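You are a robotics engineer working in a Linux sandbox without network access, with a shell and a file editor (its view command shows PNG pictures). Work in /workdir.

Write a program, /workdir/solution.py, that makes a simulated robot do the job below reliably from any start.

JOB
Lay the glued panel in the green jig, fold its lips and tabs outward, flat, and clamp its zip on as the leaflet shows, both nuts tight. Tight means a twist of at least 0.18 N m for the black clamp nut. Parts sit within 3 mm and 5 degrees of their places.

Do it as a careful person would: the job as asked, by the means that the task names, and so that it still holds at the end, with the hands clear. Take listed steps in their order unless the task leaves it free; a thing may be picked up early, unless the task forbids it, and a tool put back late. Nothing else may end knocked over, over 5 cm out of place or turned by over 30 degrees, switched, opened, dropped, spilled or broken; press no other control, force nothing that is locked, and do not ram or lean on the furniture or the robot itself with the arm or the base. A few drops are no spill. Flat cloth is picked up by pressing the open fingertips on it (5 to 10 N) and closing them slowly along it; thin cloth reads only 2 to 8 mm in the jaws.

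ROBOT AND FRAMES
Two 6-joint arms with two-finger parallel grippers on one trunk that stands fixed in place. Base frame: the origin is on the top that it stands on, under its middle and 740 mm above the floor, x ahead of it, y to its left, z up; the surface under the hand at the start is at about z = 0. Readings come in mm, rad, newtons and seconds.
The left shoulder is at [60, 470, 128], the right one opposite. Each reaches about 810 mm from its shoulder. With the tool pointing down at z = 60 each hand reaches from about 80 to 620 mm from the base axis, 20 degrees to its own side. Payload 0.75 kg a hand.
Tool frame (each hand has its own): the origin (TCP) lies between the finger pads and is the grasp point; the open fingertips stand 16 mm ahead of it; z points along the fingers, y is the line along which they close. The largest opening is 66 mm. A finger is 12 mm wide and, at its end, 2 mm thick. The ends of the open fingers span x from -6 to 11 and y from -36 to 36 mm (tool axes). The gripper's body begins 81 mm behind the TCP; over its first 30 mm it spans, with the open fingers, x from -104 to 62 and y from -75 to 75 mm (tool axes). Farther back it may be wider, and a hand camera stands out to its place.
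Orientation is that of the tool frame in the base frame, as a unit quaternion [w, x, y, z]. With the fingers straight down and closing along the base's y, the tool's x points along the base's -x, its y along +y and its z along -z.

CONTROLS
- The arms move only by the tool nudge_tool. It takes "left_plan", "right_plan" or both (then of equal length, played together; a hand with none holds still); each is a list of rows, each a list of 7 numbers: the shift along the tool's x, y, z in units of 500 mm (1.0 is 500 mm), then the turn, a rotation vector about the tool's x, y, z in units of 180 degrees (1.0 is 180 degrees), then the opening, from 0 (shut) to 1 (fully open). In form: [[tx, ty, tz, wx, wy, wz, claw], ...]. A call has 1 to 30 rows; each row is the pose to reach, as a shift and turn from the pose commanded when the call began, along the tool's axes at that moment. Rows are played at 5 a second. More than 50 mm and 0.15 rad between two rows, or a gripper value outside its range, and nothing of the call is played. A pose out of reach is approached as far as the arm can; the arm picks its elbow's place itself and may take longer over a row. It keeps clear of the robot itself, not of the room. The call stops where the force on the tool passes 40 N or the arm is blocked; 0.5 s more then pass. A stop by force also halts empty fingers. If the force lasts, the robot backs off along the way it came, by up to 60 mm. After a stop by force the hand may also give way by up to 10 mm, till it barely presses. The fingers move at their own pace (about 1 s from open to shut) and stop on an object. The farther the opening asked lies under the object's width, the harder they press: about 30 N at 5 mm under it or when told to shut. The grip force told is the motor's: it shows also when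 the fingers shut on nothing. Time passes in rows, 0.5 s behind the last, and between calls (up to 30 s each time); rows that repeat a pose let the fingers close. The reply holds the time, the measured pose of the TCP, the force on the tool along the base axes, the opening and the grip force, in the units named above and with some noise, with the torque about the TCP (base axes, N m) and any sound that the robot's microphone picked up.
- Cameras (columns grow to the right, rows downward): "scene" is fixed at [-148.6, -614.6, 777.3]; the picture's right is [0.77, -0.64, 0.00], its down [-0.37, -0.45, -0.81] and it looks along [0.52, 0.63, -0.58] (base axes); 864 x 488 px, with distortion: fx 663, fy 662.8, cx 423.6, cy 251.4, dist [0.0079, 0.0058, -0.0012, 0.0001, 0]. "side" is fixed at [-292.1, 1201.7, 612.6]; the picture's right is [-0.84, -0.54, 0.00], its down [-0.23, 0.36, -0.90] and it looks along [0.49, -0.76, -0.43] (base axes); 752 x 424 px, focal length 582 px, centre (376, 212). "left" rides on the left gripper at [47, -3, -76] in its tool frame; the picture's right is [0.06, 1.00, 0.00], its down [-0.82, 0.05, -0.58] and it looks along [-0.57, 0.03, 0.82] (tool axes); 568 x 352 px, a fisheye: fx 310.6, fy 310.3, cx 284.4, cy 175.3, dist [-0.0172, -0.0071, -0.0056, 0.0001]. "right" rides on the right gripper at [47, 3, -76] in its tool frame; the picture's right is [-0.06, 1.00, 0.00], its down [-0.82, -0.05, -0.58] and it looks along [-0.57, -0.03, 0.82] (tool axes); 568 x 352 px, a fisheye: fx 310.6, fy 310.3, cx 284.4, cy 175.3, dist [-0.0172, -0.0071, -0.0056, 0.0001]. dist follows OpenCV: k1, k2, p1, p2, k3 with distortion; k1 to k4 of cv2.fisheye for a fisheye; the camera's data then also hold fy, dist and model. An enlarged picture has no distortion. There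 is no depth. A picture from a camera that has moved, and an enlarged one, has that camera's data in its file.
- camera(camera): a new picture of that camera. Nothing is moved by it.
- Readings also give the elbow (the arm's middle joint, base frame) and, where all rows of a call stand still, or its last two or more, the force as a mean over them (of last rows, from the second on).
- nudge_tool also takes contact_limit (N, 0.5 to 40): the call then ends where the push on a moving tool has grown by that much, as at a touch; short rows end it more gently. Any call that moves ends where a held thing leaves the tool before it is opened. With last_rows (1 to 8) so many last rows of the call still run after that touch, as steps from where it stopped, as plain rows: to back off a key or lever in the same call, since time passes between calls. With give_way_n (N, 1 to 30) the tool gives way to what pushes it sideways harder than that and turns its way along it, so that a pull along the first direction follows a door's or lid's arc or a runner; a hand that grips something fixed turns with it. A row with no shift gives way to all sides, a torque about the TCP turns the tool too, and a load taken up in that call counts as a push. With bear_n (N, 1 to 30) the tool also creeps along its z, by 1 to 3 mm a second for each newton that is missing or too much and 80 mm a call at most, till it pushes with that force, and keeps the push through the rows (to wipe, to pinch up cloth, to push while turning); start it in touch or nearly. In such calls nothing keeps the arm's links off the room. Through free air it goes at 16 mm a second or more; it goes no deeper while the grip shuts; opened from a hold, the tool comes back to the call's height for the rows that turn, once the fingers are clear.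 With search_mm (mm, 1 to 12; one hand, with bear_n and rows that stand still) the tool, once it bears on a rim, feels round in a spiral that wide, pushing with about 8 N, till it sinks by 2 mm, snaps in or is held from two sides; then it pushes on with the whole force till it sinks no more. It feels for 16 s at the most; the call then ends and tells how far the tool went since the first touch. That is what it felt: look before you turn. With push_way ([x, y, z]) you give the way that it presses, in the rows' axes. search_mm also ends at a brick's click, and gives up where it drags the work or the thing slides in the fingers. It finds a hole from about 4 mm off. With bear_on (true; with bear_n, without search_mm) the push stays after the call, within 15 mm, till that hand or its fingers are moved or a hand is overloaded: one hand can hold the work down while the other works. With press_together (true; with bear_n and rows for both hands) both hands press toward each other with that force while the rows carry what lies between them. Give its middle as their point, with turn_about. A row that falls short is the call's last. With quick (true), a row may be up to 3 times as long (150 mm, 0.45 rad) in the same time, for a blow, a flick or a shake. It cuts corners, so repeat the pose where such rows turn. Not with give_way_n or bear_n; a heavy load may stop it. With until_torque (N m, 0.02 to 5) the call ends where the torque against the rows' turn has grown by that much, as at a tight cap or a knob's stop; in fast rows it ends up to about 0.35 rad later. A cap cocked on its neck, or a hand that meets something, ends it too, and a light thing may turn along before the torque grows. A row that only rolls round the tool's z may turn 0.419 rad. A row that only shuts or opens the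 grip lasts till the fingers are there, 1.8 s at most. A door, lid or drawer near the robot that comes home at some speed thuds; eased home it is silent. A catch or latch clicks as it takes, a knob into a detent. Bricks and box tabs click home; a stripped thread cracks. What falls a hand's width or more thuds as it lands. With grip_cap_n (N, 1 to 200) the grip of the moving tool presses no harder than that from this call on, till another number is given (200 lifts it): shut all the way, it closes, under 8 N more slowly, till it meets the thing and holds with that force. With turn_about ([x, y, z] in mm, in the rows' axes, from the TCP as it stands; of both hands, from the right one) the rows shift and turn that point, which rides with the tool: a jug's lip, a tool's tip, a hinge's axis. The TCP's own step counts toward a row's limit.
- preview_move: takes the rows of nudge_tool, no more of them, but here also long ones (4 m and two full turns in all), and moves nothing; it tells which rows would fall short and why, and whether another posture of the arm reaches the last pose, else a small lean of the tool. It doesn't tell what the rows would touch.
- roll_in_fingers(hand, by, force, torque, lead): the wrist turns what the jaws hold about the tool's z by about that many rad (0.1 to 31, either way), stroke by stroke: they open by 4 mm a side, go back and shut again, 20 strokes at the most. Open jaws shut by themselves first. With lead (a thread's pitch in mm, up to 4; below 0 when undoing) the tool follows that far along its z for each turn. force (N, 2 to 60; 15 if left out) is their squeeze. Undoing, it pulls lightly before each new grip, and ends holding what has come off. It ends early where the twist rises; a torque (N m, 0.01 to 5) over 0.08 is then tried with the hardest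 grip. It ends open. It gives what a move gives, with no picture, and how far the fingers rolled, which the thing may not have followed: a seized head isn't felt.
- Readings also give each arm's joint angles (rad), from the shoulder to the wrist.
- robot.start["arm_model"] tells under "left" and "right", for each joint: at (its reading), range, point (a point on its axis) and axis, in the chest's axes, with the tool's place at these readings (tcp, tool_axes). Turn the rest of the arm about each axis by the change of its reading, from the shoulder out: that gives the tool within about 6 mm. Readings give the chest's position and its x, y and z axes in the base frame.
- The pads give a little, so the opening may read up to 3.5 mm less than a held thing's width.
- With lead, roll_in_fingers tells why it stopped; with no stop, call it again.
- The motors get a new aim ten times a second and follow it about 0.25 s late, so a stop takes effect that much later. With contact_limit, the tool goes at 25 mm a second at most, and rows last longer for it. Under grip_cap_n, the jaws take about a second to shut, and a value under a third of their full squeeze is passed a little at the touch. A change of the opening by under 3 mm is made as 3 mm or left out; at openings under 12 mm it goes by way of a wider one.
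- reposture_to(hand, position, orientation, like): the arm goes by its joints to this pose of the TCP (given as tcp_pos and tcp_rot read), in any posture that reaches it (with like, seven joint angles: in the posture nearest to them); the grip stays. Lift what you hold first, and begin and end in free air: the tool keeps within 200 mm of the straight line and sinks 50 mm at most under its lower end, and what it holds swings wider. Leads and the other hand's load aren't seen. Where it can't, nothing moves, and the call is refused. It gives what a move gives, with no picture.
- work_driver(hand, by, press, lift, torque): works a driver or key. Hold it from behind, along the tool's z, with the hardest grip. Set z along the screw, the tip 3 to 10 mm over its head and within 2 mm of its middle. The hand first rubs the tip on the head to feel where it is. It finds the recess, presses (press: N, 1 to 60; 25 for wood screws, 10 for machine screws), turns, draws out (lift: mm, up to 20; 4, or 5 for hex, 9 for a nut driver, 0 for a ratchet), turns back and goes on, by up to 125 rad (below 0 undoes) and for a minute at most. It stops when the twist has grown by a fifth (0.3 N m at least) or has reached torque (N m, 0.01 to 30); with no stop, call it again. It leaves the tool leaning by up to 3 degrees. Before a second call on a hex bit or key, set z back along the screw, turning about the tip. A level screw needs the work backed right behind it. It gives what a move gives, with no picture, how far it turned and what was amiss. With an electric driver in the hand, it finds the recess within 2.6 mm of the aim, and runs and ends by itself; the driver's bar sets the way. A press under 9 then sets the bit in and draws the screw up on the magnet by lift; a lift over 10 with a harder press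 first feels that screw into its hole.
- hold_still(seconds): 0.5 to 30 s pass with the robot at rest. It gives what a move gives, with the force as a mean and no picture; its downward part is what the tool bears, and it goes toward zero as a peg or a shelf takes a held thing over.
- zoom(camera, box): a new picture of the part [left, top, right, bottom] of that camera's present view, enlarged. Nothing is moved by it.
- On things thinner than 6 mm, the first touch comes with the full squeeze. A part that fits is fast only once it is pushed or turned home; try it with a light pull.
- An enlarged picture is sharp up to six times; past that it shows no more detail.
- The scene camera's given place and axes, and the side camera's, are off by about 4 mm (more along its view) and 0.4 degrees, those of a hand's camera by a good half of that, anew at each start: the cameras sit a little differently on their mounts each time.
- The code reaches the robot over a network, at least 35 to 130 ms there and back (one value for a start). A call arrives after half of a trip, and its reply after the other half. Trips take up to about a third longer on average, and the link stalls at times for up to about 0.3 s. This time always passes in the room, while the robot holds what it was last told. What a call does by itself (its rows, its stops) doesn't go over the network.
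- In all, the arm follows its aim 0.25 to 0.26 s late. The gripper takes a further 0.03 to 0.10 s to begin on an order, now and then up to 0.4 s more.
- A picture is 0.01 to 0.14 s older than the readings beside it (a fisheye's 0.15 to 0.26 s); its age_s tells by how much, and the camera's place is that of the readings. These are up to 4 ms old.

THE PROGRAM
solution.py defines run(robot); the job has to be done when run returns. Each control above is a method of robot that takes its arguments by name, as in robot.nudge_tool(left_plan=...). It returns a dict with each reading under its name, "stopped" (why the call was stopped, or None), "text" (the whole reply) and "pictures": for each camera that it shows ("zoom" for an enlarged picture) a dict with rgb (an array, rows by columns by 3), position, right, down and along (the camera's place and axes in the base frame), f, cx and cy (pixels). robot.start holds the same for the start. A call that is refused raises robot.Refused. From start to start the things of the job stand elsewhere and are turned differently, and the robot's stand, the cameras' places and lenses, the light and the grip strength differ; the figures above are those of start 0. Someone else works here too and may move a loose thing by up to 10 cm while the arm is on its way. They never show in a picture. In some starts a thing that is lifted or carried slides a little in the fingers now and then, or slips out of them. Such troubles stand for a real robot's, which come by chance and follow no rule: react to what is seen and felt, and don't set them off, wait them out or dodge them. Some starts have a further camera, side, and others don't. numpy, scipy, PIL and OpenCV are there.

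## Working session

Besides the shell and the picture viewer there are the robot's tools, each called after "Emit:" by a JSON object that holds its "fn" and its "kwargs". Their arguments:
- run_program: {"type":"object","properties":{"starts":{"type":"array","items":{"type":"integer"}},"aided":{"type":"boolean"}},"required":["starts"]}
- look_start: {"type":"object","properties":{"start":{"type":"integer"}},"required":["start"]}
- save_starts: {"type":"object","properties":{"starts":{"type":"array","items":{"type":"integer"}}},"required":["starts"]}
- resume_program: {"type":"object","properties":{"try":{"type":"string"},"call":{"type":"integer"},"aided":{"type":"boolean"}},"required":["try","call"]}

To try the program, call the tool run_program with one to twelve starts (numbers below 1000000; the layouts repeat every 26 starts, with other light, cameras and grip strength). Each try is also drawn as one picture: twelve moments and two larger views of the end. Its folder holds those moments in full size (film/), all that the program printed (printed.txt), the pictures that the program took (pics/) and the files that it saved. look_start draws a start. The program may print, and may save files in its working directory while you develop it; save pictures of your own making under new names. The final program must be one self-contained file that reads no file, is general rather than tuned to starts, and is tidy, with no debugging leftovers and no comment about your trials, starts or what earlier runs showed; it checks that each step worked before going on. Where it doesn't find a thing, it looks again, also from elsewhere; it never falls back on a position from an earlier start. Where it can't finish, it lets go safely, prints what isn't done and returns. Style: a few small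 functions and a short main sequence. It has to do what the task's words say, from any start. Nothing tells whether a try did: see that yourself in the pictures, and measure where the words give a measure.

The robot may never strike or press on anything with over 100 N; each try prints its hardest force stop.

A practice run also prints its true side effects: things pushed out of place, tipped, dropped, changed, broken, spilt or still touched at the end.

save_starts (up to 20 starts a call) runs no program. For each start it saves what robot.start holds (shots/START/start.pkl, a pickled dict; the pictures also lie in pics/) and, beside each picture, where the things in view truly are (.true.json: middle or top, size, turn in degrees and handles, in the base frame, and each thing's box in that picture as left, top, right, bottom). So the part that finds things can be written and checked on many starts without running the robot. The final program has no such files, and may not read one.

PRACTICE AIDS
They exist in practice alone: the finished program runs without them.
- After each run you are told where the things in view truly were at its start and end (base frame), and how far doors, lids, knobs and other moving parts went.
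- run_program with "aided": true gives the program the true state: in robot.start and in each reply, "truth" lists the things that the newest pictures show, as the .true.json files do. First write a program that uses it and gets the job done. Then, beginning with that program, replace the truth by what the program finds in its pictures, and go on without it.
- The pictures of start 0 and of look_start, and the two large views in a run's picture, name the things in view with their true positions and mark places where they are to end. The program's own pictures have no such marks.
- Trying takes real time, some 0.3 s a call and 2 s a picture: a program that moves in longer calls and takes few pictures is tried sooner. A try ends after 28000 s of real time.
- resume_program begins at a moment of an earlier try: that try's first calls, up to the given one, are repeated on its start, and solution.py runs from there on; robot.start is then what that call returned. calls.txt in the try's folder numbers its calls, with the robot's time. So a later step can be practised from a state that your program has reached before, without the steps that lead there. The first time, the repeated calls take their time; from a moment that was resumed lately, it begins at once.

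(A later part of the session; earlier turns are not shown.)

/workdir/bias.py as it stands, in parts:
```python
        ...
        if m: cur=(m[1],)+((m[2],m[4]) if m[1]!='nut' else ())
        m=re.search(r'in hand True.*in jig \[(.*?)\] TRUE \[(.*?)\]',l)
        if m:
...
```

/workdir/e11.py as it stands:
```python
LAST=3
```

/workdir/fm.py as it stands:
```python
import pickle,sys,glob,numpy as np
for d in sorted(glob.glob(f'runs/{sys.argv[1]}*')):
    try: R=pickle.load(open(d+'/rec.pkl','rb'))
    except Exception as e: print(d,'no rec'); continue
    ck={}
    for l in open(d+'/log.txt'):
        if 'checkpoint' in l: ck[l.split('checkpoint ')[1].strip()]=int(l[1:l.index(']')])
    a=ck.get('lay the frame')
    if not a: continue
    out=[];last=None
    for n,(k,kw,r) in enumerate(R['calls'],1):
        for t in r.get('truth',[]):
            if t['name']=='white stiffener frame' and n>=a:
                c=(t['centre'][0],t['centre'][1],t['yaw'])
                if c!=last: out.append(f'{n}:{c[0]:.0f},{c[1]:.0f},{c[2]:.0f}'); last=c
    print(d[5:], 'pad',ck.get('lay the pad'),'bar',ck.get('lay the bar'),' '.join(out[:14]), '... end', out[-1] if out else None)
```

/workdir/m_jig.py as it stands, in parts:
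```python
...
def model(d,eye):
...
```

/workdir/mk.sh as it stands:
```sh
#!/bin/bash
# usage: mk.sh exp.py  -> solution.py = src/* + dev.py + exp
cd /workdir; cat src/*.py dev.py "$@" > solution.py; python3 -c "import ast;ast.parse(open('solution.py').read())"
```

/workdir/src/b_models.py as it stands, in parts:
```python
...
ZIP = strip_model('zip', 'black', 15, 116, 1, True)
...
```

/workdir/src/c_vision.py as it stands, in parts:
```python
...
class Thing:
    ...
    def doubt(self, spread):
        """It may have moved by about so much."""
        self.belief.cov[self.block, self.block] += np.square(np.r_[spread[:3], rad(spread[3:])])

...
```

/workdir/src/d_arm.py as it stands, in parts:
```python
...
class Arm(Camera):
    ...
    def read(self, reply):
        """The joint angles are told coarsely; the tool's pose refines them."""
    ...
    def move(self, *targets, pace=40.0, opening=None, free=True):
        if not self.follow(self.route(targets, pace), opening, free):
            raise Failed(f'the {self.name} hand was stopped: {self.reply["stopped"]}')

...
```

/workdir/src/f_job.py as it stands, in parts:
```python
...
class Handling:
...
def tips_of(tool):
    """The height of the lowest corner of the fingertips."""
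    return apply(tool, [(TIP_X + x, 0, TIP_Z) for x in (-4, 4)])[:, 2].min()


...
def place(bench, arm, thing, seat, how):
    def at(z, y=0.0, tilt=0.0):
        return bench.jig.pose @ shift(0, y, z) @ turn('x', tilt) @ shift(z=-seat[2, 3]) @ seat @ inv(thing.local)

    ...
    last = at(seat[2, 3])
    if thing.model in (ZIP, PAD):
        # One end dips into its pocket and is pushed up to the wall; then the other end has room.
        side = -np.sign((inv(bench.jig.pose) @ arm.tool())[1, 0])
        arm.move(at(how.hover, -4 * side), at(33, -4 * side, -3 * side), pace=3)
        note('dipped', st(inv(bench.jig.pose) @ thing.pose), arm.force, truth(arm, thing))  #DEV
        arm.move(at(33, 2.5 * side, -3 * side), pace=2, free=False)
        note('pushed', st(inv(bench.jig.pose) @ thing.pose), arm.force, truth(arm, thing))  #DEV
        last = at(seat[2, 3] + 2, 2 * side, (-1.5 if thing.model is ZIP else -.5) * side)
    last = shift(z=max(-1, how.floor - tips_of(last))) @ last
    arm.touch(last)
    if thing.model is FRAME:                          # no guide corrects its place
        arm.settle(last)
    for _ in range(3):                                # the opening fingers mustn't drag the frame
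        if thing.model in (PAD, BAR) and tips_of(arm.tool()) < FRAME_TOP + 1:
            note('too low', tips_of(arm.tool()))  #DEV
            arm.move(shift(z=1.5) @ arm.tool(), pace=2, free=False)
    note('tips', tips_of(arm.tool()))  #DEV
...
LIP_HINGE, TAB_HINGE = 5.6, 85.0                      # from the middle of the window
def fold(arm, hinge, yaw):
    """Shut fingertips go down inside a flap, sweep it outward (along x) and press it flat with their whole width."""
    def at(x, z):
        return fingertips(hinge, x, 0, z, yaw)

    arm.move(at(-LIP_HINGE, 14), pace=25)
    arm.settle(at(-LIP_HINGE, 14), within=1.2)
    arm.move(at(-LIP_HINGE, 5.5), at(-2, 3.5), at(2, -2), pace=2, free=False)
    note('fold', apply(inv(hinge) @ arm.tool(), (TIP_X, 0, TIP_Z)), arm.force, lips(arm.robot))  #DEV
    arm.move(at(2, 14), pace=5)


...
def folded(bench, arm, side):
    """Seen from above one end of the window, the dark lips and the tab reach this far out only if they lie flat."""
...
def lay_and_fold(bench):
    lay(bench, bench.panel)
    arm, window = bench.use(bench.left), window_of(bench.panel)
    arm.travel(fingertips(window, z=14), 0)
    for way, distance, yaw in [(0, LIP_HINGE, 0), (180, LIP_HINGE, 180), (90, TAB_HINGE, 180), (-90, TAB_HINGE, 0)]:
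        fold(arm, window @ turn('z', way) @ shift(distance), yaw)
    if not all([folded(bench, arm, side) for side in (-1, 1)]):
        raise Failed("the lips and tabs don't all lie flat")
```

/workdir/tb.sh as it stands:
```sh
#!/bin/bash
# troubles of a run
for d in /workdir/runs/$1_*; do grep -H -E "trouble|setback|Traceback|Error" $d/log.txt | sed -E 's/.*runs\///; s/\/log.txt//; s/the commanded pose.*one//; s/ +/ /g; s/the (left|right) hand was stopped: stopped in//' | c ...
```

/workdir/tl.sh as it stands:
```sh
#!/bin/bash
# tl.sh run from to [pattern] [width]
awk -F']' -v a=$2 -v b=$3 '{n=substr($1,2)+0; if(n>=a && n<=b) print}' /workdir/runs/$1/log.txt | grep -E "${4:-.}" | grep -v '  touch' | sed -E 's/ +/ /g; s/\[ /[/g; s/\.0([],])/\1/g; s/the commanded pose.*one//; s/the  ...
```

Emit:
{"fn": "run_program", "kwargs": {"starts": [132,143,144,145,146,147,148,156,157,158,159,160], "aided": true}}

```text
start 132: the program ran to its end; ended at 778 s after 422 calls; force stops 0; side effects: none; picture: runs/069_start132/film.png
truly, at the start (base frame, mm): glued purse panel middle [298.0, 412.0, 15.0], turned -76.0 degrees; black zip middle [300.0, -128.0, 17.0], turned -7.0 degrees; white stiffener frame middle [292.0, -194.0, 15.0], turned -7.0 degrees; red press pad middle [438.0, 115.0, 17.0], turned -90.0 degrees; press bar middle [502.0, 115.0, 18.0], turned -90.0 degrees; black clamp nut middle [482.0, 475.0, 8.0], turned 19.0 degrees; black clamp nut middle [471.0, 389.0, 8.0], turned 16.0 degrees; letter e type middle [388.0, -467.0, 20.0], turned -90.0 degrees; letter r type middle [388.0, -511.0, 20.0], turned 90.0 degrees; letter t type middle [442.0, -489.0, 20.0], turned -90.0 degrees; letter m type middle [442.0, -533.0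, 20.0], turned -90.0 degrees; slotted plate middle [370.0, -365.0, 17.0], turned 0.0 degrees; type board middle [415.0, -555.0, 5.0], turned -90.0 degrees; plate rest middle [370.0, -365.0, 7.0], turned -90.0 degrees; leaflet middle [609.0, -555.0, 133.0], turned -90.0 degrees; lower window lip middle [321.0, 418.0, 19.0], turned to 68.0 degrees (shut 0.0, open 110.0)
truly, at the end (base frame, mm): glued purse panel middle [306.0, 115.0, 21.0], turned -90.0 degrees; black zip middle [335.0, 114.0, 25.0], turned -90.0 degrees; white stiffener frame middle [336.0, 113.0, 24.0], turned -90.0 degrees; red press pad middle [335.0, 115.0, 28.0], turned -90.0 degrees; press bar middle [335.0, 115.0, 36.0], turned -90.0 degrees; black clamp nut middle [336.0, 250.0, 47.0], turned -65.0 degrees; black clamp nut middle [335.0, -20.0, 47.0], turned 91.0 degrees; panel rest middle [298.0, 412.0, 7.0], turned -76.0 degrees; letter e type middle [388.0, -467.0, 20.0], turned -90.0 degrees; letter r type middle [388.0, -511.0, 20.0], turned 90.0 degrees; slotted plate middle [370.0, -365.0, 17.0], turned 0.0 degrees; letter t type middle [442.0, -489.0, 20.0], turned -90.0 degrees; plate rest middle [370.0, -365.0, 7.0], turned -90.0 degrees; letter m type middle [442.0, -533.0, 20.0], turned -90.0 degrees; type board middle [415.0, -555.0, 5.0], turned -90.0 degrees; leaflet middle [609.0, -555.0, 133.0], turned -90.0 degrees
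truly, parts that move: lower window lip turns from 0 (shut) to 110 (open) degrees: 68 at the start, -0 to 68 on the way, -0 at the end; upper window lip turns from 0 (shut) to 110 (open) degrees: 68 at the start, -0 to 68 on the way, -0 at the end; second end tab turns from 0 (shut) to 110 (open) degrees: 68 at the start, -0 to 68 on the way, -0 at the end; first end tab turns from 0 (shut) to 110 (open) degrees: 68 at the start, -0 to 68 on the way, -0 at the end

start 143: the program ran to its end; ended at 742 s after 432 calls; force stops 0; side effects: none; picture: runs/069_start143/film.png
truly, at the start (base frame, mm): glued purse panel middle [262.0, 396.0, 15.0], turned -81.0 degrees; black zip middle [360.0, -141.0, 17.0], turned -4.0 degrees; white stiffener frame middle [355.0, -207.0, 15.0], turned -4.0 degrees; red press pad middle [436.0, 108.0, 17.0], turned -91.0 degrees; press bar middle [500.0, 107.0, 18.0], turned -91.0 degrees; black clamp nut middle [381.0, 466.0, 8.0], turned -14.0 degrees; black clamp nut middle [451.0, 340.0, 8.0], turned 118.0 degrees; second end tab middle [305.0, 315.0, 18.0], turned to 68.0 degrees (shut 0.0, open 110.0); zip rest middle [358.0, -174.0, 7.0], turned -94.0 degrees; lower window lip middle [286.0, 399.0, 19.0], turned to 68.0 degrees (shut 0.0, open 110.0); upper window lip middle [299.0, 401.0, 19.0], turned to 68.0 degrees (shut 0.0, open 110.0); panel rest middle [262.0, 396.0, 7.0], turned -81.0 degrees; bar rest middle [468.0, 108.0, 7.0], turned -91.0 degrees; first end tab middle [279.0, 485.0, 18.0], turned to 68.0 degrees (shut 0.0, open 110.0); leaflet middle [638.0, 122.0, 133.0], turned -88.0 degrees; slotted plate middle [370.0, -365.0, 17.0], turned 0.0 degrees
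truly, at the end (base frame, mm): glued purse panel middle [305.0, 115.0, 21.0], turned -90.0 degrees; black zip middle [335.0, 114.0, 25.0], turned -90.0 degrees; white stiffener frame middle [335.0, 115.0, 24.0], turned -90.0 degrees; red press pad middle [335.0, 114.0, 28.0], turned -90.0 degrees; press bar middle [335.0, 116.0, 36.0], turned -90.0 degrees; black clamp nut middle [336.0, -20.0, 47.0], turned -116.0 degrees; black clamp nut middle [335.0, 250.0, 47.0], turned 72.0 degrees; letter e type middle [388.0, -467.0, 20.0], turned -90.0 degrees; panel rest middle [262.0, 396.0, 7.0], turned -81.0 degrees; letter r type middle [388.0, -511.0, 20.0], turned 90.0 degrees; slotted plate middle [370.0, -365.0, 17.0], turned 0.0 degrees; letter t type middle [442.0, -489.0, 20.0], turned -90.0 degrees; plate rest middle [370.0, -365.0, 7.0], turned -90.0 degrees; letter m type middle [442.0, -533.0, 20.0], turned -90.0 degrees; type board middle [415.0, -555.0, 5.0], turned -90.0 degrees; leaflet middle [609.0, -555.0, 133.0], turned -90.0 degrees
truly, parts that move: second end tab turns from 0 (shut) to 110 (open) degrees: 68 at the start, -0 to 68 on the way, -0 at the end; lower window lip turns from 0 (shut) to 110 (open) degrees: 68 at the start, -0 to 68 on the way, -0 at the end; upper window lip turns from 0 (shut) to 110 (open) degrees: 68 at the start, -0 to 68 on the way, -0 at the end; first end tab turns from 0 (shut) to 110 (open) degrees: 68 at the start, -0 to 68 on the way, -0 at the end

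start 144: the program ran to its end; ended at 773 s after 424 calls; force stops 0; side effects: none; picture: runs/069_start144/film.png
truly, at the start (base frame, mm): glued purse panel middle [236.0, 408.0, 15.0], turned -91.0 degrees; black zip middle [239.0, -131.0, 17.0], turned 7.0 degrees; white stiffener frame middle [247.0, -196.0, 15.0], turned 7.0 degrees; red press pad middle [430.0, 137.0, 17.0], turned -94.0 degrees; press bar middle [494.0, 132.0, 18.0], turned -94.0 degrees; black clamp nut middle [542.0, 424.0, 8.0], turned -76.0 degrees; black clamp nut middle [481.0, 444.0, 8.0], turned 104.0 degrees; letter e type middle [388.0, -467.0, 20.0], turned -90.0 degrees; letter r type middle [388.0, -511.0, 20.0], turned 90.0 degrees; letter t type middle [442.0, -489.0, 20.0], turned -90.0 degrees; letter m type middle [442.0, -533.0, 20.0], turned -90.0 degrees; slotted plate middle [370.0, -365.0, 17.0], turned 0.0 degrees; type board middle [415.0, -555.0, 5.0], turned -90.0 degrees; plate rest middle [370.0, -365.0, 7.0], turned -90.0 degrees; leaflet middle [609.0, -555.0, 133.0], turned -90.0 degrees; upper window lip middle [273.0, 407.0, 19.0], turned to 68.0 degrees (shut 0.0, open 110.0)
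truly, at the end (base frame, mm): glued purse panel middle [305.0, 114.0, 21.0], turned -90.0 degrees; black zip middle [335.0, 114.0, 25.0], turned -90.0 degrees; white stiffener frame middle [335.0, 114.0, 24.0], turned 90.0 degrees; red press pad middle [335.0, 114.0, 28.0], turned -90.0 degrees; press bar middle [335.0, 116.0, 36.0], turned -90.0 degrees; black clamp nut middle [336.0, -20.0, 47.0], turned 108.0 degrees; black clamp nut middle [336.0, 250.0, 47.0], turned -155.0 degrees; letter e type middle [388.0, -467.0, 20.0], turned -90.0 degrees; letter r type middle [388.0, -511.0, 20.0], turned 90.0 degrees; panel rest middle [236.0, 408.0, 7.0], turned -91.0 degrees; slotted plate middle [370.0, -365.0, 17.0], turned 0.0 degrees; plate rest middle [370.0, -365.0, 7.0], turned -90.0 degrees; letter t type middle [442.0, -489.0, 20.0], turned -90.0 degrees; letter m type middle [442.0, -533.0, 20.0], turned -90.0 degrees; type board middle [415.0, -555.0, 5.0], turned -90.0 degrees; leaflet middle [609.0, -555.0, 133.0], turned -90.0 degrees
truly, parts that move: upper window lip turns from 0 (shut) to 110 (open) degrees: 68 at the start, -0 to 68 on the way, -0 at the end; lower window lip turns from 0 (shut) to 110 (open) degrees: 68 at the start, -0 to 68 on the way, -0 at the end; second end tab turns from 0 (shut) to 110 (open) degrees: 68 at the start, -0 to 68 on the way, -0 at the end; first end tab turns from 0 (shut) to 110 (open) degrees: 68 at the start, -0 to 68 on the way, -0 at the end

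start 145: the program ran to its end; ended at 957 s after 534 calls; force stops 0; side effects: none; picture: runs/069_start145/film.png
truly, at the start (base frame, mm): glued purse panel middle [287.0, 427.0, 15.0], turned -84.0 degrees; black zip middle [263.0, -145.0, 17.0], turned 10.0 degrees; white stiffener frame middle [275.0, -210.0, 15.0], turned 10.0 degrees; red press pad middle [429.0, 95.0, 17.0], turned -88.0 degrees; press bar middle [493.0, 98.0, 18.0], turned -88.0 degrees; black clamp nut middle [403.0, 345.0, 8.0], turned -91.0 degrees; black clamp nut middle [568.0, 457.0, 8.0], turned 107.0 degrees; upper window lip middle [324.0, 431.0, 19.0], turned to 68.0 degrees (shut 0.0, open 110.0); lower window lip middle [311.0, 430.0, 19.0], turned to 68.0 degrees (shut 0.0, open 110.0); second end tab middle [327.0, 345.0, 18.0], turned to 68.0 degrees (shut 0.0, open 110.0); zip rest middle [269.0, -178.0, 7.0], turned -80.0 degrees; panel rest middle [287.0, 427.0, 7.0], turned -84.0 degrees; first end tab middle [308.0, 516.0, 18.0], turned to 68.0 degrees (shut 0.0, open 110.0); bar rest middle [461.0, 97.0, 7.0], turned -88.0 degrees; leaflet middle [645.0, 116.0, 133.0], turned -90.0 degrees; slotted plate middle [370.0, -365.0, 17.0], turned 0.0 degrees
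truly, at the end (base frame, mm): glued purse panel middle [306.0, 114.0, 21.0], turned -90.0 degrees; black zip middle [335.0, 114.0, 25.0], turned -90.0 degrees; white stiffener frame middle [334.0, 113.0, 24.0], turned 90.0 degrees; red press pad middle [335.0, 114.0, 28.0], turned -90.0 degrees; press bar middle [336.0, 114.0, 36.0], turned -90.0 degrees; black clamp nut middle [335.0, 250.0, 47.0], turned -162.0 degrees; black clamp nut middle [336.0, -20.0, 47.0], turned 149.0 degrees; panel rest middle [287.0, 427.0, 7.0], turned -84.0 degrees; letter e type middle [388.0, -467.0, 20.0], turned -90.0 degrees; letter r type middle [388.0, -511.0, 20.0], turned 90.0 degrees; slotted plate middle [370.0, -365.0, 17.0], turned 0.0 degrees; plate rest middle [370.0, -365.0, 7.0], turned -90.0 degrees; letter t type middle [442.0, -489.0, 20.0], turned -90.0 degrees; letter m type middle [442.0, -533.0, 20.0], turned -90.0 degrees; type board middle [415.0, -555.0, 5.0], turned -90.0 degrees; leaflet middle [609.0, -555.0, 133.0], turned -90.0 degrees
truly, parts that move: upper window lip turns from 0 (shut) to 110 (open) degrees: 68 at the start, -0 to 68 on the way, -0 at the end; lower window lip turns from 0 (shut) to 110 (open) degrees: 68 at the start, -0 to 68 on the way, -0 at the end; second end tab turns from 0 (shut) to 110 (open) degrees: 68 at the start, -0 to 68 on the way, -0 at the end; first end tab turns from 0 (shut) to 110 (open) degrees: 68 at the start, -0 to 68 on the way, -0 at the end

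start 146: the program ran to its end; ended at 887 s after 463 calls; force stops 0; side effects: none; picture: runs/069_start146/film.png
truly, at the start (base frame, mm): glued purse panel middle [328.0, 406.0, 15.0], turned -87.0 degrees; black zip middle [345.0, -126.0, 17.0], turned -16.0 degrees; white stiffener frame middle [326.0, -189.0, 15.0], turned -16.0 degrees; red press pad middle [426.0, 97.0, 17.0], turned -89.0 degrees; press bar middle [490.0, 98.0, 18.0], turned -89.0 degrees; black clamp nut middle [489.0, 318.0, 8.0], turned -174.0 degrees; black clamp nut middle [468.0, 396.0, 8.0], turned 141.0 degrees; zip rest middle [335.0, -157.0, 7.0], turned -106.0 degrees; bar rest middle [458.0, 98.0, 7.0], turned -89.0 degrees; lower window lip middle [352.0, 407.0, 19.0], turned to 68.0 degrees (shut 0.0, open 110.0); upper window lip middle [365.0, 408.0, 19.0], turned to 68.0 degrees (shut 0.0, open 110.0); panel rest middle [328.0, 406.0, 7.0], turned -87.0 degrees; first end tab middle [354.0, 494.0, 18.0], turned to 68.0 degrees (shut 0.0, open 110.0); leaflet middle [632.0, 79.0, 133.0], turned -89.0 degrees; slotted plate middle [370.0, -365.0, 17.0], turned 0.0 degrees; plate rest middle [370.0, -365.0, 7.0], turned -90.0 degrees
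truly, at the end (base frame, mm): glued purse panel middle [305.0, 115.0, 21.0], turned -90.0 degrees; black zip middle [335.0, 114.0, 25.0], turned -90.0 degrees; white stiffener frame middle [335.0, 115.0, 24.0], turned 90.0 degrees; red press pad middle [335.0, 114.0, 28.0], turned -90.0 degrees; press bar middle [335.0, 115.0, 36.0], turned -90.0 degrees; black clamp nut middle [336.0, -20.0, 47.0], turned -75.0 degrees; black clamp nut middle [335.0, 250.0, 47.0], turned -62.0 degrees; letter e type middle [388.0, -467.0, 20.0], turned -90.0 degrees; letter r type middle [388.0, -511.0, 20.0], turned 90.0 degrees; panel rest middle [328.0, 406.0, 7.0], turned -87.0 degrees; slotted plate middle [370.0, -365.0, 17.0], turned 0.0 degrees; plate rest middle [370.0, -365.0, 7.0], turned -90.0 degrees; letter t type middle [442.0, -489.0, 20.0], turned -90.0 degrees; letter m type middle [442.0, -533.0, 20.0], turned -90.0 degrees; type board middle [415.0, -555.0, 5.0], turned -90.0 degrees; leaflet middle [609.0, -555.0, 133.0], turned -90.0 degrees
truly, parts that move: lower window lip turns from 0 (shut) to 110 (open) degrees: 68 at the start, -0 to 68 on the way, -0 at the end; upper window lip turns from 0 (shut) to 110 (open) degrees: 68 at the start, -0 to 68 on the way, -0 at the end; first end tab turns from 0 (shut) to 110 (open) degrees: 68 at the start, -0 to 68 on the way, -0 at the end; second end tab turns from 0 (shut) to 110 (open) degrees: 68 at the start, -0 to 68 on the way, -0 at the end

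start 147: the program ran to its end; ended at 763 s after 407 calls; force stops 0; side effects: none; picture: runs/069_start147/film.png
truly, at the start (base frame, mm): glued purse panel middle [251.0, 453.0, 15.0], turned -88.0 degrees; black zip middle [413.0, -71.0, 17.0], turned -13.0 degrees; white stiffener frame middle [398.0, -136.0, 15.0], turned -13.0 degrees; red press pad middle [438.0, 165.0, 17.0], turned -90.0 degrees; press bar middle [502.0, 165.0, 18.0], turned -90.0 degrees; black clamp nut middle [430.0, 356.0, 8.0], turned -73.0 degrees; black clamp nut middle [382.0, 415.0, 8.0], turned -16.0 degrees; letter r type middle [388.0, -461.0, 20.0], turned 90.0 degrees; letter m type middle [442.0, -483.0, 20.0], turned -90.0 degrees; letter e type middle [388.0, -417.0, 20.0], turned -90.0 degrees; letter t type middle [442.0, -439.0, 20.0], turned -90.0 degrees; type board middle [415.0, -505.0, 5.0], turned -90.0 degrees; leaflet middle [609.0, -505.0, 133.0], turned -90.0 degrees; slotted plate middle [370.0, -315.0, 17.0], turned 0.0 degrees; plate rest middle [370.0, -315.0, 7.0], turned -90.0 degrees; upper window lip middle [288.0, 454.0, 19.0], turned to 68.0 degrees (shut 0.0, open 110.0)
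truly, at the end (base frame, mm): glued purse panel middle [306.0, 165.0, 21.0], turned -90.0 degrees; black zip middle [336.0, 165.0, 25.0], turned -90.0 degrees; white stiffener frame middle [336.0, 165.0, 24.0], turned -90.0 degrees; red press pad middle [336.0, 164.0, 28.0], turned -90.0 degrees; press bar middle [336.0, 166.0, 36.0], turned -90.0 degrees; black clamp nut middle [336.0, 30.0, 47.0], turned 155.0 degrees; black clamp nut middle [335.0, 300.0, 47.0], turned -62.0 degrees; panel rest middle [251.0, 453.0, 7.0], turned -88.0 degrees; letter r type middle [388.0, -461.0, 20.0], turned 90.0 degrees; letter e type middle [388.0, -417.0, 20.0], turned -90.0 degrees; type board middle [415.0, -505.0, 5.0], turned -90.0 degrees; letter m type middle [442.0, -483.0, 20.0], turned -90.0 degrees; letter t type middle [442.0, -439.0, 20.0], turned -90.0 degrees; slotted plate middle [370.0, -315.0, 17.0], turned 0.0 degrees; plate rest middle [370.0, -315.0, 7.0], turned -90.0 degrees; leaflet middle [609.0, -505.0, 133.0], turned -90.0 degrees
truly, parts that move: upper window lip turns from 0 (shut) to 110 (open) degrees: 68 at the start, -0 to 68 on the way, -0 at the end; lower window lip turns from 0 (shut) to 110 (open) degrees: 68 at the start, -0 to 68 on the way, -0 at the end; second end tab turns from 0 (shut) to 110 (open) degrees: 68 at the start, -0 to 68 on the way, -0 at the end; first end tab turns from 0 (shut) to 110 (open) degrees: 68 at the start, -0 to 68 on the way, -0 at the end

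start 148: the program ran to its end; ended at 808 s after 462 calls; force stops 0; side effects: none; picture: runs/069_start148/film.png
truly, at the start (base frame, mm): glued purse panel middle [343.0, 412.0, 15.0], turned -91.0 degrees; black zip middle [360.0, -105.0, 17.0], turned -3.0 degrees; white stiffener frame middle [357.0, -170.0, 15.0], turned -3.0 degrees; red press pad middle [433.0, 105.0, 17.0], turned -87.0 degrees; press bar middle [497.0, 109.0, 18.0], turned -87.0 degrees; black clamp nut middle [462.0, 460.0, 8.0], turned -143.0 degrees; black clamp nut middle [513.0, 479.0, 8.0], turned 178.0 degrees; letter e type middle [388.0, -467.0, 20.0], turned -90.0 degrees; letter r type middle [388.0, -511.0, 20.0], turned 90.0 degrees; letter t type middle [442.0, -489.0, 20.0], turned -90.0 degrees; letter m type middle [442.0, -533.0, 20.0], turned -90.0 degrees; slotted plate middle [370.0, -365.0, 17.0], turned 0.0 degrees; type board middle [415.0, -555.0, 5.0], turned -90.0 degrees; lower window lip middle [367.0, 412.0, 19.0], turned to 68.0 degrees (shut 0.0, open 110.0); upper window lip middle [380.0, 412.0, 19.0], turned to 68.0 degrees (shut 0.0, open 110.0); plate rest middle [370.0, -365.0, 7.0], turned -90.0 degrees
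truly, at the end (base frame, mm): glued purse panel middle [304.0, 114.0, 21.0], turned -90.0 degrees; black zip middle [335.0, 114.0, 25.0], turned -90.0 degrees; white stiffener frame middle [336.0, 116.0, 24.0], turned -90.0 degrees; red press pad middle [336.0, 114.0, 28.0], turned -90.0 degrees; press bar middle [336.0, 114.0, 36.0], turned -90.0 degrees; black clamp nut middle [335.0, 250.0, 47.0], turned 136.0 degrees; black clamp nut middle [336.0, -20.0, 47.0], turned 56.0 degrees; letter e type middle [388.0, -467.0, 20.0], turned -90.0 degrees; letter r type middle [388.0, -511.0, 20.0], turned 90.0 degrees; panel rest middle [343.0, 412.0, 7.0], turned -91.0 degrees; slotted plate middle [370.0, -365.0, 17.0], turned 0.0 degrees; plate rest middle [370.0, -365.0, 7.0], turned -90.0 degrees; letter t type middle [442.0, -489.0, 20.0], turned -90.0 degrees; letter m type middle [442.0, -533.0, 20.0], turned -90.0 degrees; type board middle [415.0, -555.0, 5.0], turned -90.0 degrees; leaflet middle [609.0, -555.0, 133.0], turned -90.0 degrees
truly, parts that move: lower window lip turns from 0 (shut) to 110 (open) degrees: 68 at the start, -0 to 68 on the way, -0 at the end; upper window lip turns from 0 (shut) to 110 (open) degrees: 68 at the start, -0 to 68 on the way, -0 at the end; first end tab turns from 0 (shut) to 110 (open) degrees: 68 at the start, -0 to 68 on the way, -0 at the end; second end tab turns from 0 (shut) to 110 (open) degrees: 68 at the start, -0 to 68 on the way, -0 at the end

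start 156: the program ran to its end; ended at 718 s after 403 calls; force stops 0; side effects: none; picture: runs/069_start156/film.png
truly, at the start (base frame, mm): glued purse panel middle [341.0, 488.0, 15.0], turned -89.0 degrees; black zip middle [383.0, -82.0, 17.0], turned -19.0 degrees; white stiffener frame middle [362.0, -144.0, 15.0], turned -19.0 degrees; red press pad middle [438.0, 169.0, 17.0], turned -92.0 degrees; press bar middle [502.0, 168.0, 18.0], turned -92.0 degrees; black clamp nut middle [187.0, 311.0, 8.0], turned 86.0 degrees; black clamp nut middle [575.0, 447.0, 8.0], turned 150.0 degrees; letter r type middle [388.0, -461.0, 20.0], turned 90.0 degrees; letter m type middle [442.0, -483.0, 20.0], turned -90.0 degrees; letter e type middle [388.0, -417.0, 20.0], turned -90.0 degrees; letter t type middle [442.0, -439.0, 20.0], turned -90.0 degrees; type board middle [415.0, -505.0, 5.0], turned -90.0 degrees; leaflet middle [609.0, -505.0, 133.0], turned -90.0 degrees; slotted plate middle [370.0, -315.0, 17.0], turned 0.0 degrees; plate rest middle [370.0, -315.0, 7.0], turned -90.0 degrees; lower window lip middle [365.0, 489.0, 19.0], turned to 68.0 degrees (shut 0.0, open 110.0)
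truly, at the end (base frame, mm): glued purse panel middle [305.0, 164.0, 21.0], turned -90.0 degrees; black zip middle [336.0, 166.0, 25.0], turned -90.0 degrees; white stiffener frame middle [335.0, 166.0, 24.0], turned -90.0 degrees; red press pad middle [335.0, 164.0, 28.0], turned -90.0 degrees; press bar middle [335.0, 165.0, 36.0], turned -90.0 degrees; black clamp nut middle [336.0, 30.0, 47.0], turned -64.0 degrees; black clamp nut middle [336.0, 300.0, 47.0], turned -38.0 degrees; letter r type middle [388.0, -461.0, 20.0], turned 90.0 degrees; panel rest middle [341.0, 488.0, 7.0], turned -89.0 degrees; letter e type middle [388.0, -417.0, 20.0], turned -90.0 degrees; type board middle [415.0, -505.0, 5.0], turned -90.0 degrees; letter m type middle [442.0, -483.0, 20.0], turned -90.0 degrees; letter t type middle [442.0, -439.0, 20.0], turned -90.0 degrees; slotted plate middle [370.0, -315.0, 17.0], turned 0.0 degrees; plate rest middle [370.0, -315.0, 7.0], turned -90.0 degrees; leaflet middle [609.0, -505.0, 133.0], turned -90.0 degrees
truly, parts that move: lower window lip turns from 0 (shut) to 110 (open) degrees: 68 at the start, -0 to 68 on the way, -0 at the end; upper window lip turns from 0 (shut) to 110 (open) degrees: 68 at the start, -0 to 68 on the way, -0 at the end; second end tab turns from 0 (shut) to 110 (open) degrees: 68 at the start, -0 to 68 on the way, -0 at the end; first end tab turns from 0 (shut) to 110 (open) degrees: 68 at the start, -0 to 68 on the way, -0 at the end

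start 157: the program ran to its end; ended at 823 s after 448 calls; force stops 0; side effects: none; picture: runs/069_start157/film.png
truly, at the start (base frame, mm): glued purse panel middle [335.0, 416.0, 15.0], turned -88.0 degrees; black zip middle [317.0, -147.0, 17.0], turned 34.0 degrees; white stiffener frame middle [354.0, -202.0, 15.0], turned 34.0 degrees; red press pad middle [439.0, 149.0, 17.0], turned -91.0 degrees; press bar middle [503.0, 148.0, 18.0], turned -91.0 degrees; black clamp nut middle [133.0, 341.0, 8.0], turned 90.0 degrees; black clamp nut middle [582.0, 373.0, 8.0], turned -56.0 degrees; letter e type middle [388.0, -467.0, 20.0], turned -90.0 degrees; letter r type middle [388.0, -511.0, 20.0], turned 90.0 degrees; letter t type middle [442.0, -489.0, 20.0], turned -90.0 degrees; letter m type middle [442.0, -533.0, 20.0], turned -90.0 degrees; slotted plate middle [370.0, -365.0, 17.0], turned 0.0 degrees; type board middle [415.0, -555.0, 5.0], turned -90.0 degrees; plate rest middle [370.0, -365.0, 7.0], turned -90.0 degrees; leaflet middle [609.0, -555.0, 133.0], turned -90.0 degrees; lower window lip middle [359.0, 416.0, 19.0], turned to 68.0 degrees (shut 0.0, open 110.0)
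truly, at the end (base frame, mm): glued purse panel middle [305.0, 114.0, 21.0], turned -90.0 degrees; black zip middle [335.0, 114.0, 25.0], turned -90.0 degrees; white stiffener frame middle [336.0, 115.0, 24.0], turned -90.0 degrees; red press pad middle [335.0, 114.0, 28.0], turned -90.0 degrees; press bar middle [335.0, 115.0, 36.0], turned -90.0 degrees; black clamp nut middle [335.0, -20.0, 47.0], turned 152.0 degrees; black clamp nut middle [336.0, 250.0, 47.0], turned 95.0 degrees; letter e type middle [388.0, -467.0, 20.0], turned -90.0 degrees; letter r type middle [388.0, -511.0, 20.0], turned 90.0 degrees; panel rest middle [335.0, 416.0, 7.0], turned -88.0 degrees; slotted plate middle [370.0, -365.0, 17.0], turned 0.0 degrees; plate rest middle [370.0, -365.0, 7.0], turned -90.0 degrees; letter t type middle [442.0, -489.0, 20.0], turned -90.0 degrees; letter m type middle [442.0, -533.0, 20.0], turned -90.0 degrees; type board middle [415.0, -555.0, 5.0], turned -90.0 degrees; leaflet middle [609.0, -555.0, 133.0], turned -90.0 degrees
truly, parts that move: lower window lip turns from 0 (shut) to 110 (open) degrees: 68 at the start, -0 to 68 on the way, -0 at the end; upper window lip turns from 0 (shut) to 110 (open) degrees: 68 at the start, -0 to 68 on the way, -0 at the end; second end tab turns from 0 (shut) to 110 (open) degrees: 68 at the start, -0 to 68 on the way, -0 at the end; first end tab turns from 0 (shut) to 110 (open) degrees: 68 at the start, -0 to 68 on the way, -0 at the end

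start 158: the program ran to its end; ended at 737 s after 412 calls; force stops 0; side effects: none; picture: runs/069_start158/film.png
truly, at the start (base frame, mm): glued purse panel middle [298.0, 412.0, 15.0], turned -76.0 degrees; black zip middle [300.0, -128.0, 17.0], turned -7.0 degrees; white stiffener frame middle [292.0, -194.0, 15.0], turned -7.0 degrees; red press pad middle [438.0, 115.0, 17.0], turned -90.0 degrees; press bar middle [502.0, 115.0, 18.0], turned -90.0 degrees; black clamp nut middle [482.0, 475.0, 8.0], turned 19.0 degrees; black clamp nut middle [471.0, 389.0, 8.0], turned 16.0 degrees; letter e type middle [388.0, -467.0, 20.0], turned -90.0 degrees; letter r type middle [388.0, -511.0, 20.0], turned 90.0 degrees; letter t type middle [442.0, -489.0, 20.0], turned -90.0 degrees; letter m type middle [442.0, -533.0, 20.0], turned -90.0 degrees; slotted plate middle [370.0, -365.0, 17.0], turned 0.0 degrees; type board middle [415.0, -555.0, 5.0], turned -90.0 degrees; plate rest middle [370.0, -365.0, 7.0], turned -90.0 degrees; leaflet middle [609.0, -555.0, 133.0], turned -90.0 degrees; upper window lip middle [334.0, 421.0, 19.0], turned to 68.0 degrees (shut 0.0, open 110.0)
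truly, at the end (base frame, mm): glued purse panel middle [305.0, 114.0, 21.0], turned -91.0 degrees; black zip middle [335.0, 114.0, 25.0], turned -90.0 degrees; white stiffener frame middle [335.0, 114.0, 24.0], turned -90.0 degrees; red press pad middle [336.0, 114.0, 28.0], turned -90.0 degrees; press bar middle [336.0, 114.0, 36.0], turned -90.0 degrees; black clamp nut middle [335.0, 250.0, 47.0], turned -65.0 degrees; black clamp nut middle [335.0, -20.0, 47.0], turned 89.0 degrees; panel rest middle [298.0, 412.0, 7.0], turned -76.0 degrees; letter e type middle [388.0, -467.0, 20.0], turned -90.0 degrees; letter r type middle [388.0, -511.0, 20.0], turned 90.0 degrees; slotted plate middle [370.0, -365.0, 17.0], turned 0.0 degrees; letter t type middle [442.0, -489.0, 20.0], turned -90.0 degrees; plate rest middle [370.0, -365.0, 7.0], turned -90.0 degrees; letter m type middle [442.0, -533.0, 20.0], turned -90.0 degrees; type board middle [415.0, -555.0, 5.0], turned -90.0 degrees; leaflet middle [609.0, -555.0, 133.0], turned -90.0 degrees
truly, parts that move: upper window lip turns from 0 (shut) to 110 (open) degrees: 68 at the start, -0 to 68 on the way, -0 at the end; lower window lip turns from 0 (shut) to 110 (open) degrees: 68 at the start, -0 to 68 on the way, -0 at the end; second end tab turns from 0 (shut) to 110 (open) degrees: 68 at the start, -0 to 68 on the way, -0 at the end; first end tab turns from 0 (shut) to 110 (open) degrees: 68 at the start, -0 to 68 on the way, -0 at the end

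start 159: the program ran to its end; ended at 796 s after 444 calls; force stops 0; side effects: none; picture: runs/069_start159/film.png
truly, at the start (base frame, mm): glued purse panel middle [319.0, 402.0, 15.0], turned -91.0 degrees; black zip middle [223.0, -78.0, 17.0], turned -23.0 degrees; white stiffener frame middle [197.0, -139.0, 15.0], turned -23.0 degrees; red press pad middle [428.0, 98.0, 17.0], turned -91.0 degrees; press bar middle [492.0, 97.0, 18.0], turned -91.0 degrees; black clamp nut middle [426.0, 416.0, 8.0], turned 67.0 degrees; black clamp nut middle [444.0, 296.0, 8.0], turned 142.0 degrees; zip rest middle [210.0, -108.0, 7.0], turned -113.0 degrees; bar rest middle [460.0, 98.0, 7.0], turned -91.0 degrees; lower window lip middle [343.0, 402.0, 19.0], turned to 68.0 degrees (shut 0.0, open 110.0); upper window lip middle [357.0, 401.0, 19.0], turned to 68.0 degrees (shut 0.0, open 110.0); panel rest middle [319.0, 402.0, 7.0], turned -91.0 degrees; first end tab middle [351.0, 487.0, 18.0], turned to 68.0 degrees (shut 0.0, open 110.0); leaflet middle [634.0, 149.0, 133.0], turned -88.0 degrees; slotted plate middle [370.0, -365.0, 17.0], turned 0.0 degrees; plate rest middle [370.0, -365.0, 7.0], turned -90.0 degrees
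truly, at the end (base frame, mm): glued purse panel middle [305.0, 114.0, 21.0], turned -90.0 degrees; black zip middle [336.0, 114.0, 25.0], turned -90.0 degrees; white stiffener frame middle [336.0, 115.0, 24.0], turned -90.0 degrees; red press pad middle [336.0, 115.0, 28.0], turned -90.0 degrees; press bar middle [335.0, 114.0, 36.0], turned -90.0 degrees; black clamp nut middle [336.0, -20.0, 47.0], turned -11.0 degrees; black clamp nut middle [335.0, 250.0, 47.0], turned 71.0 degrees; letter e type middle [388.0, -467.0, 20.0], turned -90.0 degrees; letter r type middle [388.0, -511.0, 20.0], turned 90.0 degrees; panel rest middle [319.0, 402.0, 7.0], turned -91.0 degrees; slotted plate middle [370.0, -365.0, 17.0], turned 0.0 degrees; plate rest middle [370.0, -365.0, 7.0], turned -90.0 degrees; letter t type middle [442.0, -489.0, 20.0], turned -90.0 degrees; letter m type middle [442.0, -533.0, 20.0], turned -90.0 degrees; type board middle [415.0, -555.0, 5.0], turned -90.0 degrees; leaflet middle [609.0, -555.0, 133.0], turned -90.0 degrees
truly, parts that move: lower window lip turns from 0 (shut) to 110 (open) degrees: 68 at the start, -0 to 68 on the way, -0 at the end; upper window lip turns from 0 (shut) to 110 (open) degrees: 68 at the start, -0 to 68 on the way, -0 at the end; first end tab turns from 0 (shut) to 110 (open) degrees: 68 at the start, -0 to 68 on the way, -0 at the end; second end tab turns from 0 (shut) to 110 (open) degrees: 68 at the start, -0 to 68 on the way, -0 at the end

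start 160: the program ran to its end; ended at 785 s after 451 calls; force stops 0; side effects: none; picture: runs/069_start160/film.png
truly, at the start (base frame, mm): glued purse panel middle [232.0, 416.0, 15.0], turned -99.0 degrees; black zip middle [355.0, -118.0, 17.0], turned -20.0 degrees; white stiffener frame middle [332.0, -179.0, 15.0], turned -20.0 degrees; red press pad middle [438.0, 115.0, 17.0], turned -90.0 degrees; press bar middle [502.0, 115.0, 18.0], turned -90.0 degrees; black clamp nut middle [439.0, 270.0, 8.0], turned 130.0 degrees; black clamp nut middle [502.0, 337.0, 8.0], turned -74.0 degrees; letter e type middle [388.0, -467.0, 20.0], turned -90.0 degrees; letter r type middle [388.0, -511.0, 20.0], turned 90.0 degrees; letter t type middle [442.0, -489.0, 20.0], turned -90.0 degrees; letter m type middle [442.0, -533.0, 20.0], turned -90.0 degrees; slotted plate middle [370.0, -365.0, 17.0], turned 0.0 degrees; type board middle [415.0, -555.0, 5.0], turned -90.0 degrees; plate rest middle [370.0, -365.0, 7.0], turned -90.0 degrees; leaflet middle [609.0, -555.0, 133.0], turned -90.0 degrees; upper window lip middle [269.0, 410.0, 19.0], turned to 68.0 degrees (shut 0.0, open 110.0)
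truly, at the end (base frame, mm): glued purse panel middle [305.0, 114.0, 21.0], turned -90.0 degrees; black zip middle [336.0, 114.0, 25.0], turned -90.0 degrees; white stiffener frame middle [337.0, 114.0, 24.0], turned -90.0 degrees; red press pad middle [336.0, 114.0, 28.0], turned -90.0 degrees; press bar middle [336.0, 115.0, 36.0], turned -90.0 degrees; black clamp nut middle [335.0, -20.0, 47.0], turned 159.0 degrees; black clamp nut middle [336.0, 250.0, 47.0], turned 42.0 degrees; letter e type middle [388.0, -467.0, 20.0], turned -90.0 degrees; panel rest middle [232.0, 416.0, 7.0], turned -99.0 degrees; letter r type middle [388.0, -511.0, 20.0], turned 90.0 degrees; slotted plate middle [370.0, -365.0, 17.0], turned 0.0 degrees; plate rest middle [370.0, -365.0, 7.0], turned -90.0 degrees; letter t type middle [442.0, -489.0, 20.0], turned -90.0 degrees; letter m type middle [442.0, -533.0, 20.0], turned -90.0 degrees; type board middle [415.0, -555.0, 5.0], turned -90.0 degrees; leaflet middle [609.0, -555.0, 133.0], turned -90.0 degrees
truly, parts that move: upper window lip turns from 0 (shut) to 110 (open) degrees: 68 at the start, -0 to 68 on the way, -0 at the end; lower window lip turns from 0 (shut) to 110 (open) degrees: 68 at the start, -0 to 68 on the way, -0 at the end; second end tab turns from 0 (shut) to 110 (open) degrees: 68 at the start, -0 to 68 on the way, -0 at the end; first end tab turns from 0 (shut) to 110 (open) degrees: 68 at the start, -0 to 68 on the way, -0 at the end
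```

```bash
cd /workdir; ./tb.sh 069; python3 fm.py 069 | cut -c1-150; for d in runs/069_*; do echo -n "${d:14} "; grep checkpoint $d/log.txt | sed -E 's/\[([0-9]+)\].*/\1/' | tr '\n' ' '; echo; done; ./tl.sh 069_start145 90 330 'seated|grasp |trouble' 160
```

```text
069_start132:[42] trouble  row 7 (left hand): the held thing left the tool; 7.3 TRUE [297.0, 411.0, 15.0] y-75.0 t0 [14.0, 15.0]
069_start146:[84] setback the lips and tabs don't all lie flat
069_start146:[171] trouble  row 7 (right hand): the held thing left the tool; 15.6 TRUE [329.0, -187.0, 15.0] y-16.0 t0 [14.0, 16.0]
069_start157:[227] trouble  row 5 (left hand): the held thing left the tool; 0.0 TRUE [504.0, 150.0, 18.0] y-81.0 t0 [14.0, 22.0]
069_start157:[285] trouble the nut is no longer where it was 40.6 TRUE [620.0, 415.0, 8.0] y-58.0 t0 [0.0, 15.0]
069_start160:[42] trouble  row 4 (left hand): the held thing left the tool; 9.6 TRUE [233.0, 416.0, 15.0] y-99.0 t0 [14.0, 15.0]
069_start160:[96] trouble  row 5 (left hand): the held thing left the tool; 17.7 TRUE [305.0, 115.0, 21.0] y-90.0 t0 [20.0, 21.0]
069_start132 pad 198 bar 252 163:336,113,-90 ... end 163:336,113,-90
069_start143 pad 204 bar 250 162:335,115,-90 ... end 162:335,115,-90
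069_start144 pad 200 bar 243 159:335,114,90 ... end 159:335,114,90
069_start145 pad 312 bar 360 210:335,114,90 238:333,113,90 243:334,113,90 ... end 243:334,113,90
069_start146 pad 255 bar 294 212:336,115,90 289:335,115,90 ... end 289:335,115,90
069_start147 pad 200 bar 244 162:336,165,-90 ... end 162:336,165,-90
069_start148 pad 219 bar 273 156:336,116,-90 ... end 156:336,116,-90
069_start156 pad 189 bar 230 154:335,166,-90 ... end 154:335,166,-90
069_start157 pad 208 bar 275 166:335,115,-90 203:336,115,-90 ... end 203:336,115,-90
069_start158 pad 194 bar 238 160:335,114,-90 ... end 160:335,114,-90
069_start159 pad 225 bar 269 191:336,115,-90 ... end 191:336,115,-90
069_start160 pad 230 bar 276 194:337,114,-90 ... end 194:337,114,-90
132 22 25 91 131 163 198 252 332 419 
143 22 25 79 120 162 204 250 335 430 
144 22 25 78 121 159 200 243 327 422 
145 22 25 87 128 210 312 360 440 531 
146 23 26 111 153 212 255 294 372 461 
147 22 25 80 123 162 200 244 322 405 
148 22 25 77 120 156 219 273 360 460 
156 22 25 76 112 154 189 230 315 401 
157 23 26 81 122 166 208 275 362 446 
158 22 25 84 122 160 194 238 323 409 
159 23 26 86 136 191 225 269 360 441 
160 22 25 123 163 194 230 276 361 449 
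[91] grasp zip right -45 -90 10 30
[93] pregrasp 2.2 70/71 e12/12 s0.07 [271.57 -149.07 13.92 0. 0.01 100.16]
[128] seated? zip [-0.46 0.07 -0.54 0.01 0.99 -0.01] TRUE [335, 114, 25] y-90.0 t0 [23, 28]
[132] grasp frame right -45 -90 10 30
[134] pregrasp 1.4 104/104 e16/16 s-0.13 [281.92 -214.08 13.94 0.01 0.02 -79.91]
[174] seated? frame [-0.25 -2.59 -0.85 -0.02 2.9 -0.03] TRUE [335, 113, 24] y90.0 t0 [24, 25]
[174] grasp frame left 0 -90 0 30
[176] pregrasp 1.3 138/147 e16/16 s0.00 [343.04 109.1 23.21 -0. 2.33 0.12]
[210] seated? frame [-0.21 -0.98 -0.69 0.05 2.98 -0.27] TRUE [335, 114, 24] y90.0 t0 [24, 25]
[214] grasp pad left 0 -90 0 30
[216] pregrasp 7.3 88/88 e11/11 s0.63 [437.83 91.43 14.02 0.01 -0.01 2.41]
[248] seated? pad [-0.27 -3.2 1.5 -1.77 -0.58 -0.21] TRUE [335, 112, 31] y-90.0 t2 [24, 38]
[248] grasp pad left 0 -90 0 30
[250] pregrasp 3.5 88/88 e11/11 s0.47 [342.77 108.39 27.6 -1.71 -0.59 -0.05]
[284] seated? pad [1.54 -2.74 2.42 -1.15 -0.74 0.02] TRUE [336, 112, 32] y-90.0 t1 [27, 37]
[284] grasp pad left 0 -90 0 30
[286] pregrasp 4.1 87/88 e11/11 s0.51 [344.76 108.89 28.52 -1.1 -0.74 0.17]
[312] seated? pad [0.17 -0.78 -1.7 -0.08 -0.66 -0.21] TRUE [335, 114, 28] y-90.0 t0 [25, 31]
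[316] grasp bar left 0 -90 -5 30
[318] pregrasp 1.3 119/119 e20/20 s-0.01 [502.6 93. 14.05 -0. -0. 2.29]
```

```bash
cd /workdir && ./tl.sh 069_start146 55 90 'fold|setback|seated' 150; ./tl.sh 069_start145 214 312 'in hand|dipped|pushed|lowered|released|too low|down' 200 | sed -E 's/in hand True.*in jig/hand/'
```

```text
[62] seated? panel [0.39 0.7 0.31 -0.12 -0.42 0.1 ] TRUE [305, 116, 21] y-90.0 t0 [20, 21]
[65] fold [-0.15 -1.98 3.12] [-10.8 8.9 6.8] [68, 57.4, 68, -0]
[69] fold [-2.04 1.43 2.97] [8.3 -6.9 9.1] [68, -0, 68, -0]
[73] fold [-1.61 0.45 2.98] [2.2 -6.2 17.1] [-0, -0, 68, -0]
[79] fold [-4.03 2.72 0.44] [-12.8 26.8 7.1] [-0, -0, -0, -0]
[82] folded -1 3.9 46/67 e28/47 s-0.19 [[-0.87 -1.13 -1.23]] [-0, -0, -0, -0]
[84] folded 1 5.4 33/60 e15/41 s0.12 [[-1.21 -0.85 -0.48]] [-0, -0, -0, -0]
[84] setback the lips and tabs don't all lie flat
[223] down [1.53 -1.87 2.77 0.13 0.25 -0.04] [7.1 -9.5 1. ] tips -4.778553699402359
[227] in hand 1.0 0.1 67/67 e11/11 s0.00 [0.73 0.17 9.85 127.12 127.33 0.44] in jig [-2.64 -0.29 46.81 0.07 -0.02 0.22] TRUE [333, 114, 50] y-90.0 t0 [47, 53]
[235] in hand 1.0 0.0 67/67 e11/11 s-0.00 [0.66 0.19 9.99 127.14 127.38 0.66] in jig [0.19 -0.83 37.27 -0.4 0.09 0.04] TRUE [336, 114, 40] y-90.0 t0 [37, 44]
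[236] dipped [1.52 4.15 34.26 2.79 -0.15 0.11] [1. -1.3 0.1] TRUE [337, 118, 37] y-90.0 t2 [30, 45]
[237] pushed [0.88 -0.71 33.1 3.1 0.08 0.17] [-7.6 13.4 0.8] TRUE [336, 114, 36] y-90.0 t3 [28, 44]
[239] too low 25.56937261618439
[240] too low 25.48230682480208
[241] too low 26.222553080408694
[242] lowered [-0.7 -2.88 32.62 0.5 -0.12 -0.19] [-0.6 1.4 -5.7] TRUE [335, 112, 36] y-90.0 t0 [32, 40]
[243] released TRUE [335, 112, 31] y-90.0 t2 [24, 38]
[258] down [0.15 -0.19 -3.23 0.14 0.11 0.06] [-3.8 2.8 -2.6] tips 1.2276595799429515
[262] in hand 1.0 0.1 68/68 e11/11 s-0.01 [2.63 0.17 17.35 -127.37 -127.12 -0.15] in jig [-1.47 0.96 46.74 -0.13 -0.12 0.44] TRUE [334, 116, 50] y-90.0 t0 [46, 53]
[270] in hand 1.0 0.0 68/68 e11/11 s0.01 [2.72 0.16 17.43 -127.33 -127.11 -0.4 ] in jig [0.02 0.47 37.68 -0.11 0.17 -0.03] TRUE [335, 115, 41] y-90.0 t0 [38, 44]
[271] dipped [1.56 4.41 35.43 2.81 -0.25 -0.05] [2.4 -2.7 -0.6] TRUE [337, 119, 38] y-90.0 t3 [30, 47]
[272] pushed [0.98 -1.04 35.52 3.03 -0.1 0.44] [-7.4 14.1 0.3] TRUE [336, 113, 39] y-90.0 t3 [30, 47]
[278] lowered [1.14 -2.7 27.81 -1.18 -0.27 -0.12] [0. 1.6 0.8] TRUE [337, 112, 32] y-90.0 t1 [27, 37]
[279] released TRUE [336, 112, 32] y-90.0 t1 [27, 37]
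[293] down [-0.5 0.89 -1.34 -0.13 0.02 0.01] [-3.6 4. -2.2] tips -0.6584046021051755
[297] in hand 1.0 0.6 67/67 e11/11 s-0.03 [3.45 0.18 15.38 -127.71 -126.73 -0.12] in jig [2.15 -0.32 45.77 0.32 -0.06 0.44] TRUE [337, 114, 49] y-90.0 t1 [45, 53]
[301] in hand 0.9910714285714286 0.0 66/67 e11/11 s0.00 [3.4 0.17 15.39 -127.66 -126.69 -0.27] in jig [-0.6 0.01 36.36 0.04 0.08 -0.13] TRUE [335, 115, 39] y-90.0 t1 [36, 43]
[302] dipped [0.27 4.68 34.08 2.91 -0.26 0.25] [-1.1 1.6 -2.3] TRUE [336, 119, 37] y-90.0 t3 [28, 46]
[303] pushed [-0.18 -0.64 33.94 3.34 -0.07 0.14] [-7.9 13.7 1.3] TRUE [335, 114, 37] y-90.0 t3 [28, 46]
[306] lowered [-0.57 -0.36 28.75 1.15 -0.08 0.23] [-1.1 -0.2 -1.4] TRUE [334, 114, 32] y-90.0 t1 [28, 35]
[307] released TRUE [335, 114, 28] y-90.0 t0 [25, 31]
```

```bash
cd /workdir && cat > sub.py <<'E'
def sub(p,*pairs):
    s=open(p).read()
    for a,b in pairs:
        assert s.count(a)==1,(p,a,s.count(a))
        s=s.replace(a,b)
    open(p,'w').write(s)
E
python3 - <<'E'
from sub import sub
sub('src/f_job.py',
 ("        last = at(seat[2, 3] + 2, 2 * side, (-1.5 if thing.model is ZIP else -.5) * side)\n",
  "        spare = max(2, how.floor - tips_of(last))\n        last = at(seat[2, 3] + spare, 2 * side, -side * np.degrees((spare - 1) / thing.model.corners[:, 1].max()))\n"),
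 ("    arm.move(at(-LIP_HINGE, 5.5), at(-2, 3.5), at(2, -2), pace=2, free=False)\n",
  "    arm.move(at(-LIP_HINGE, 5.5), at(2.5, 4), at(2.5, -2), pace=2, free=False)\n"),
 ("    arm.move(at(2, 14), pace=5)","    arm.move(at(2.5, 14), pace=5)"),
 ("    if not all([folded(","    bench.panel.doubt([1, 1, 0, 0, 0, .5])\n    if not all([folded("))
E
./mk.sh e11.py
```

```text
(no output)
```

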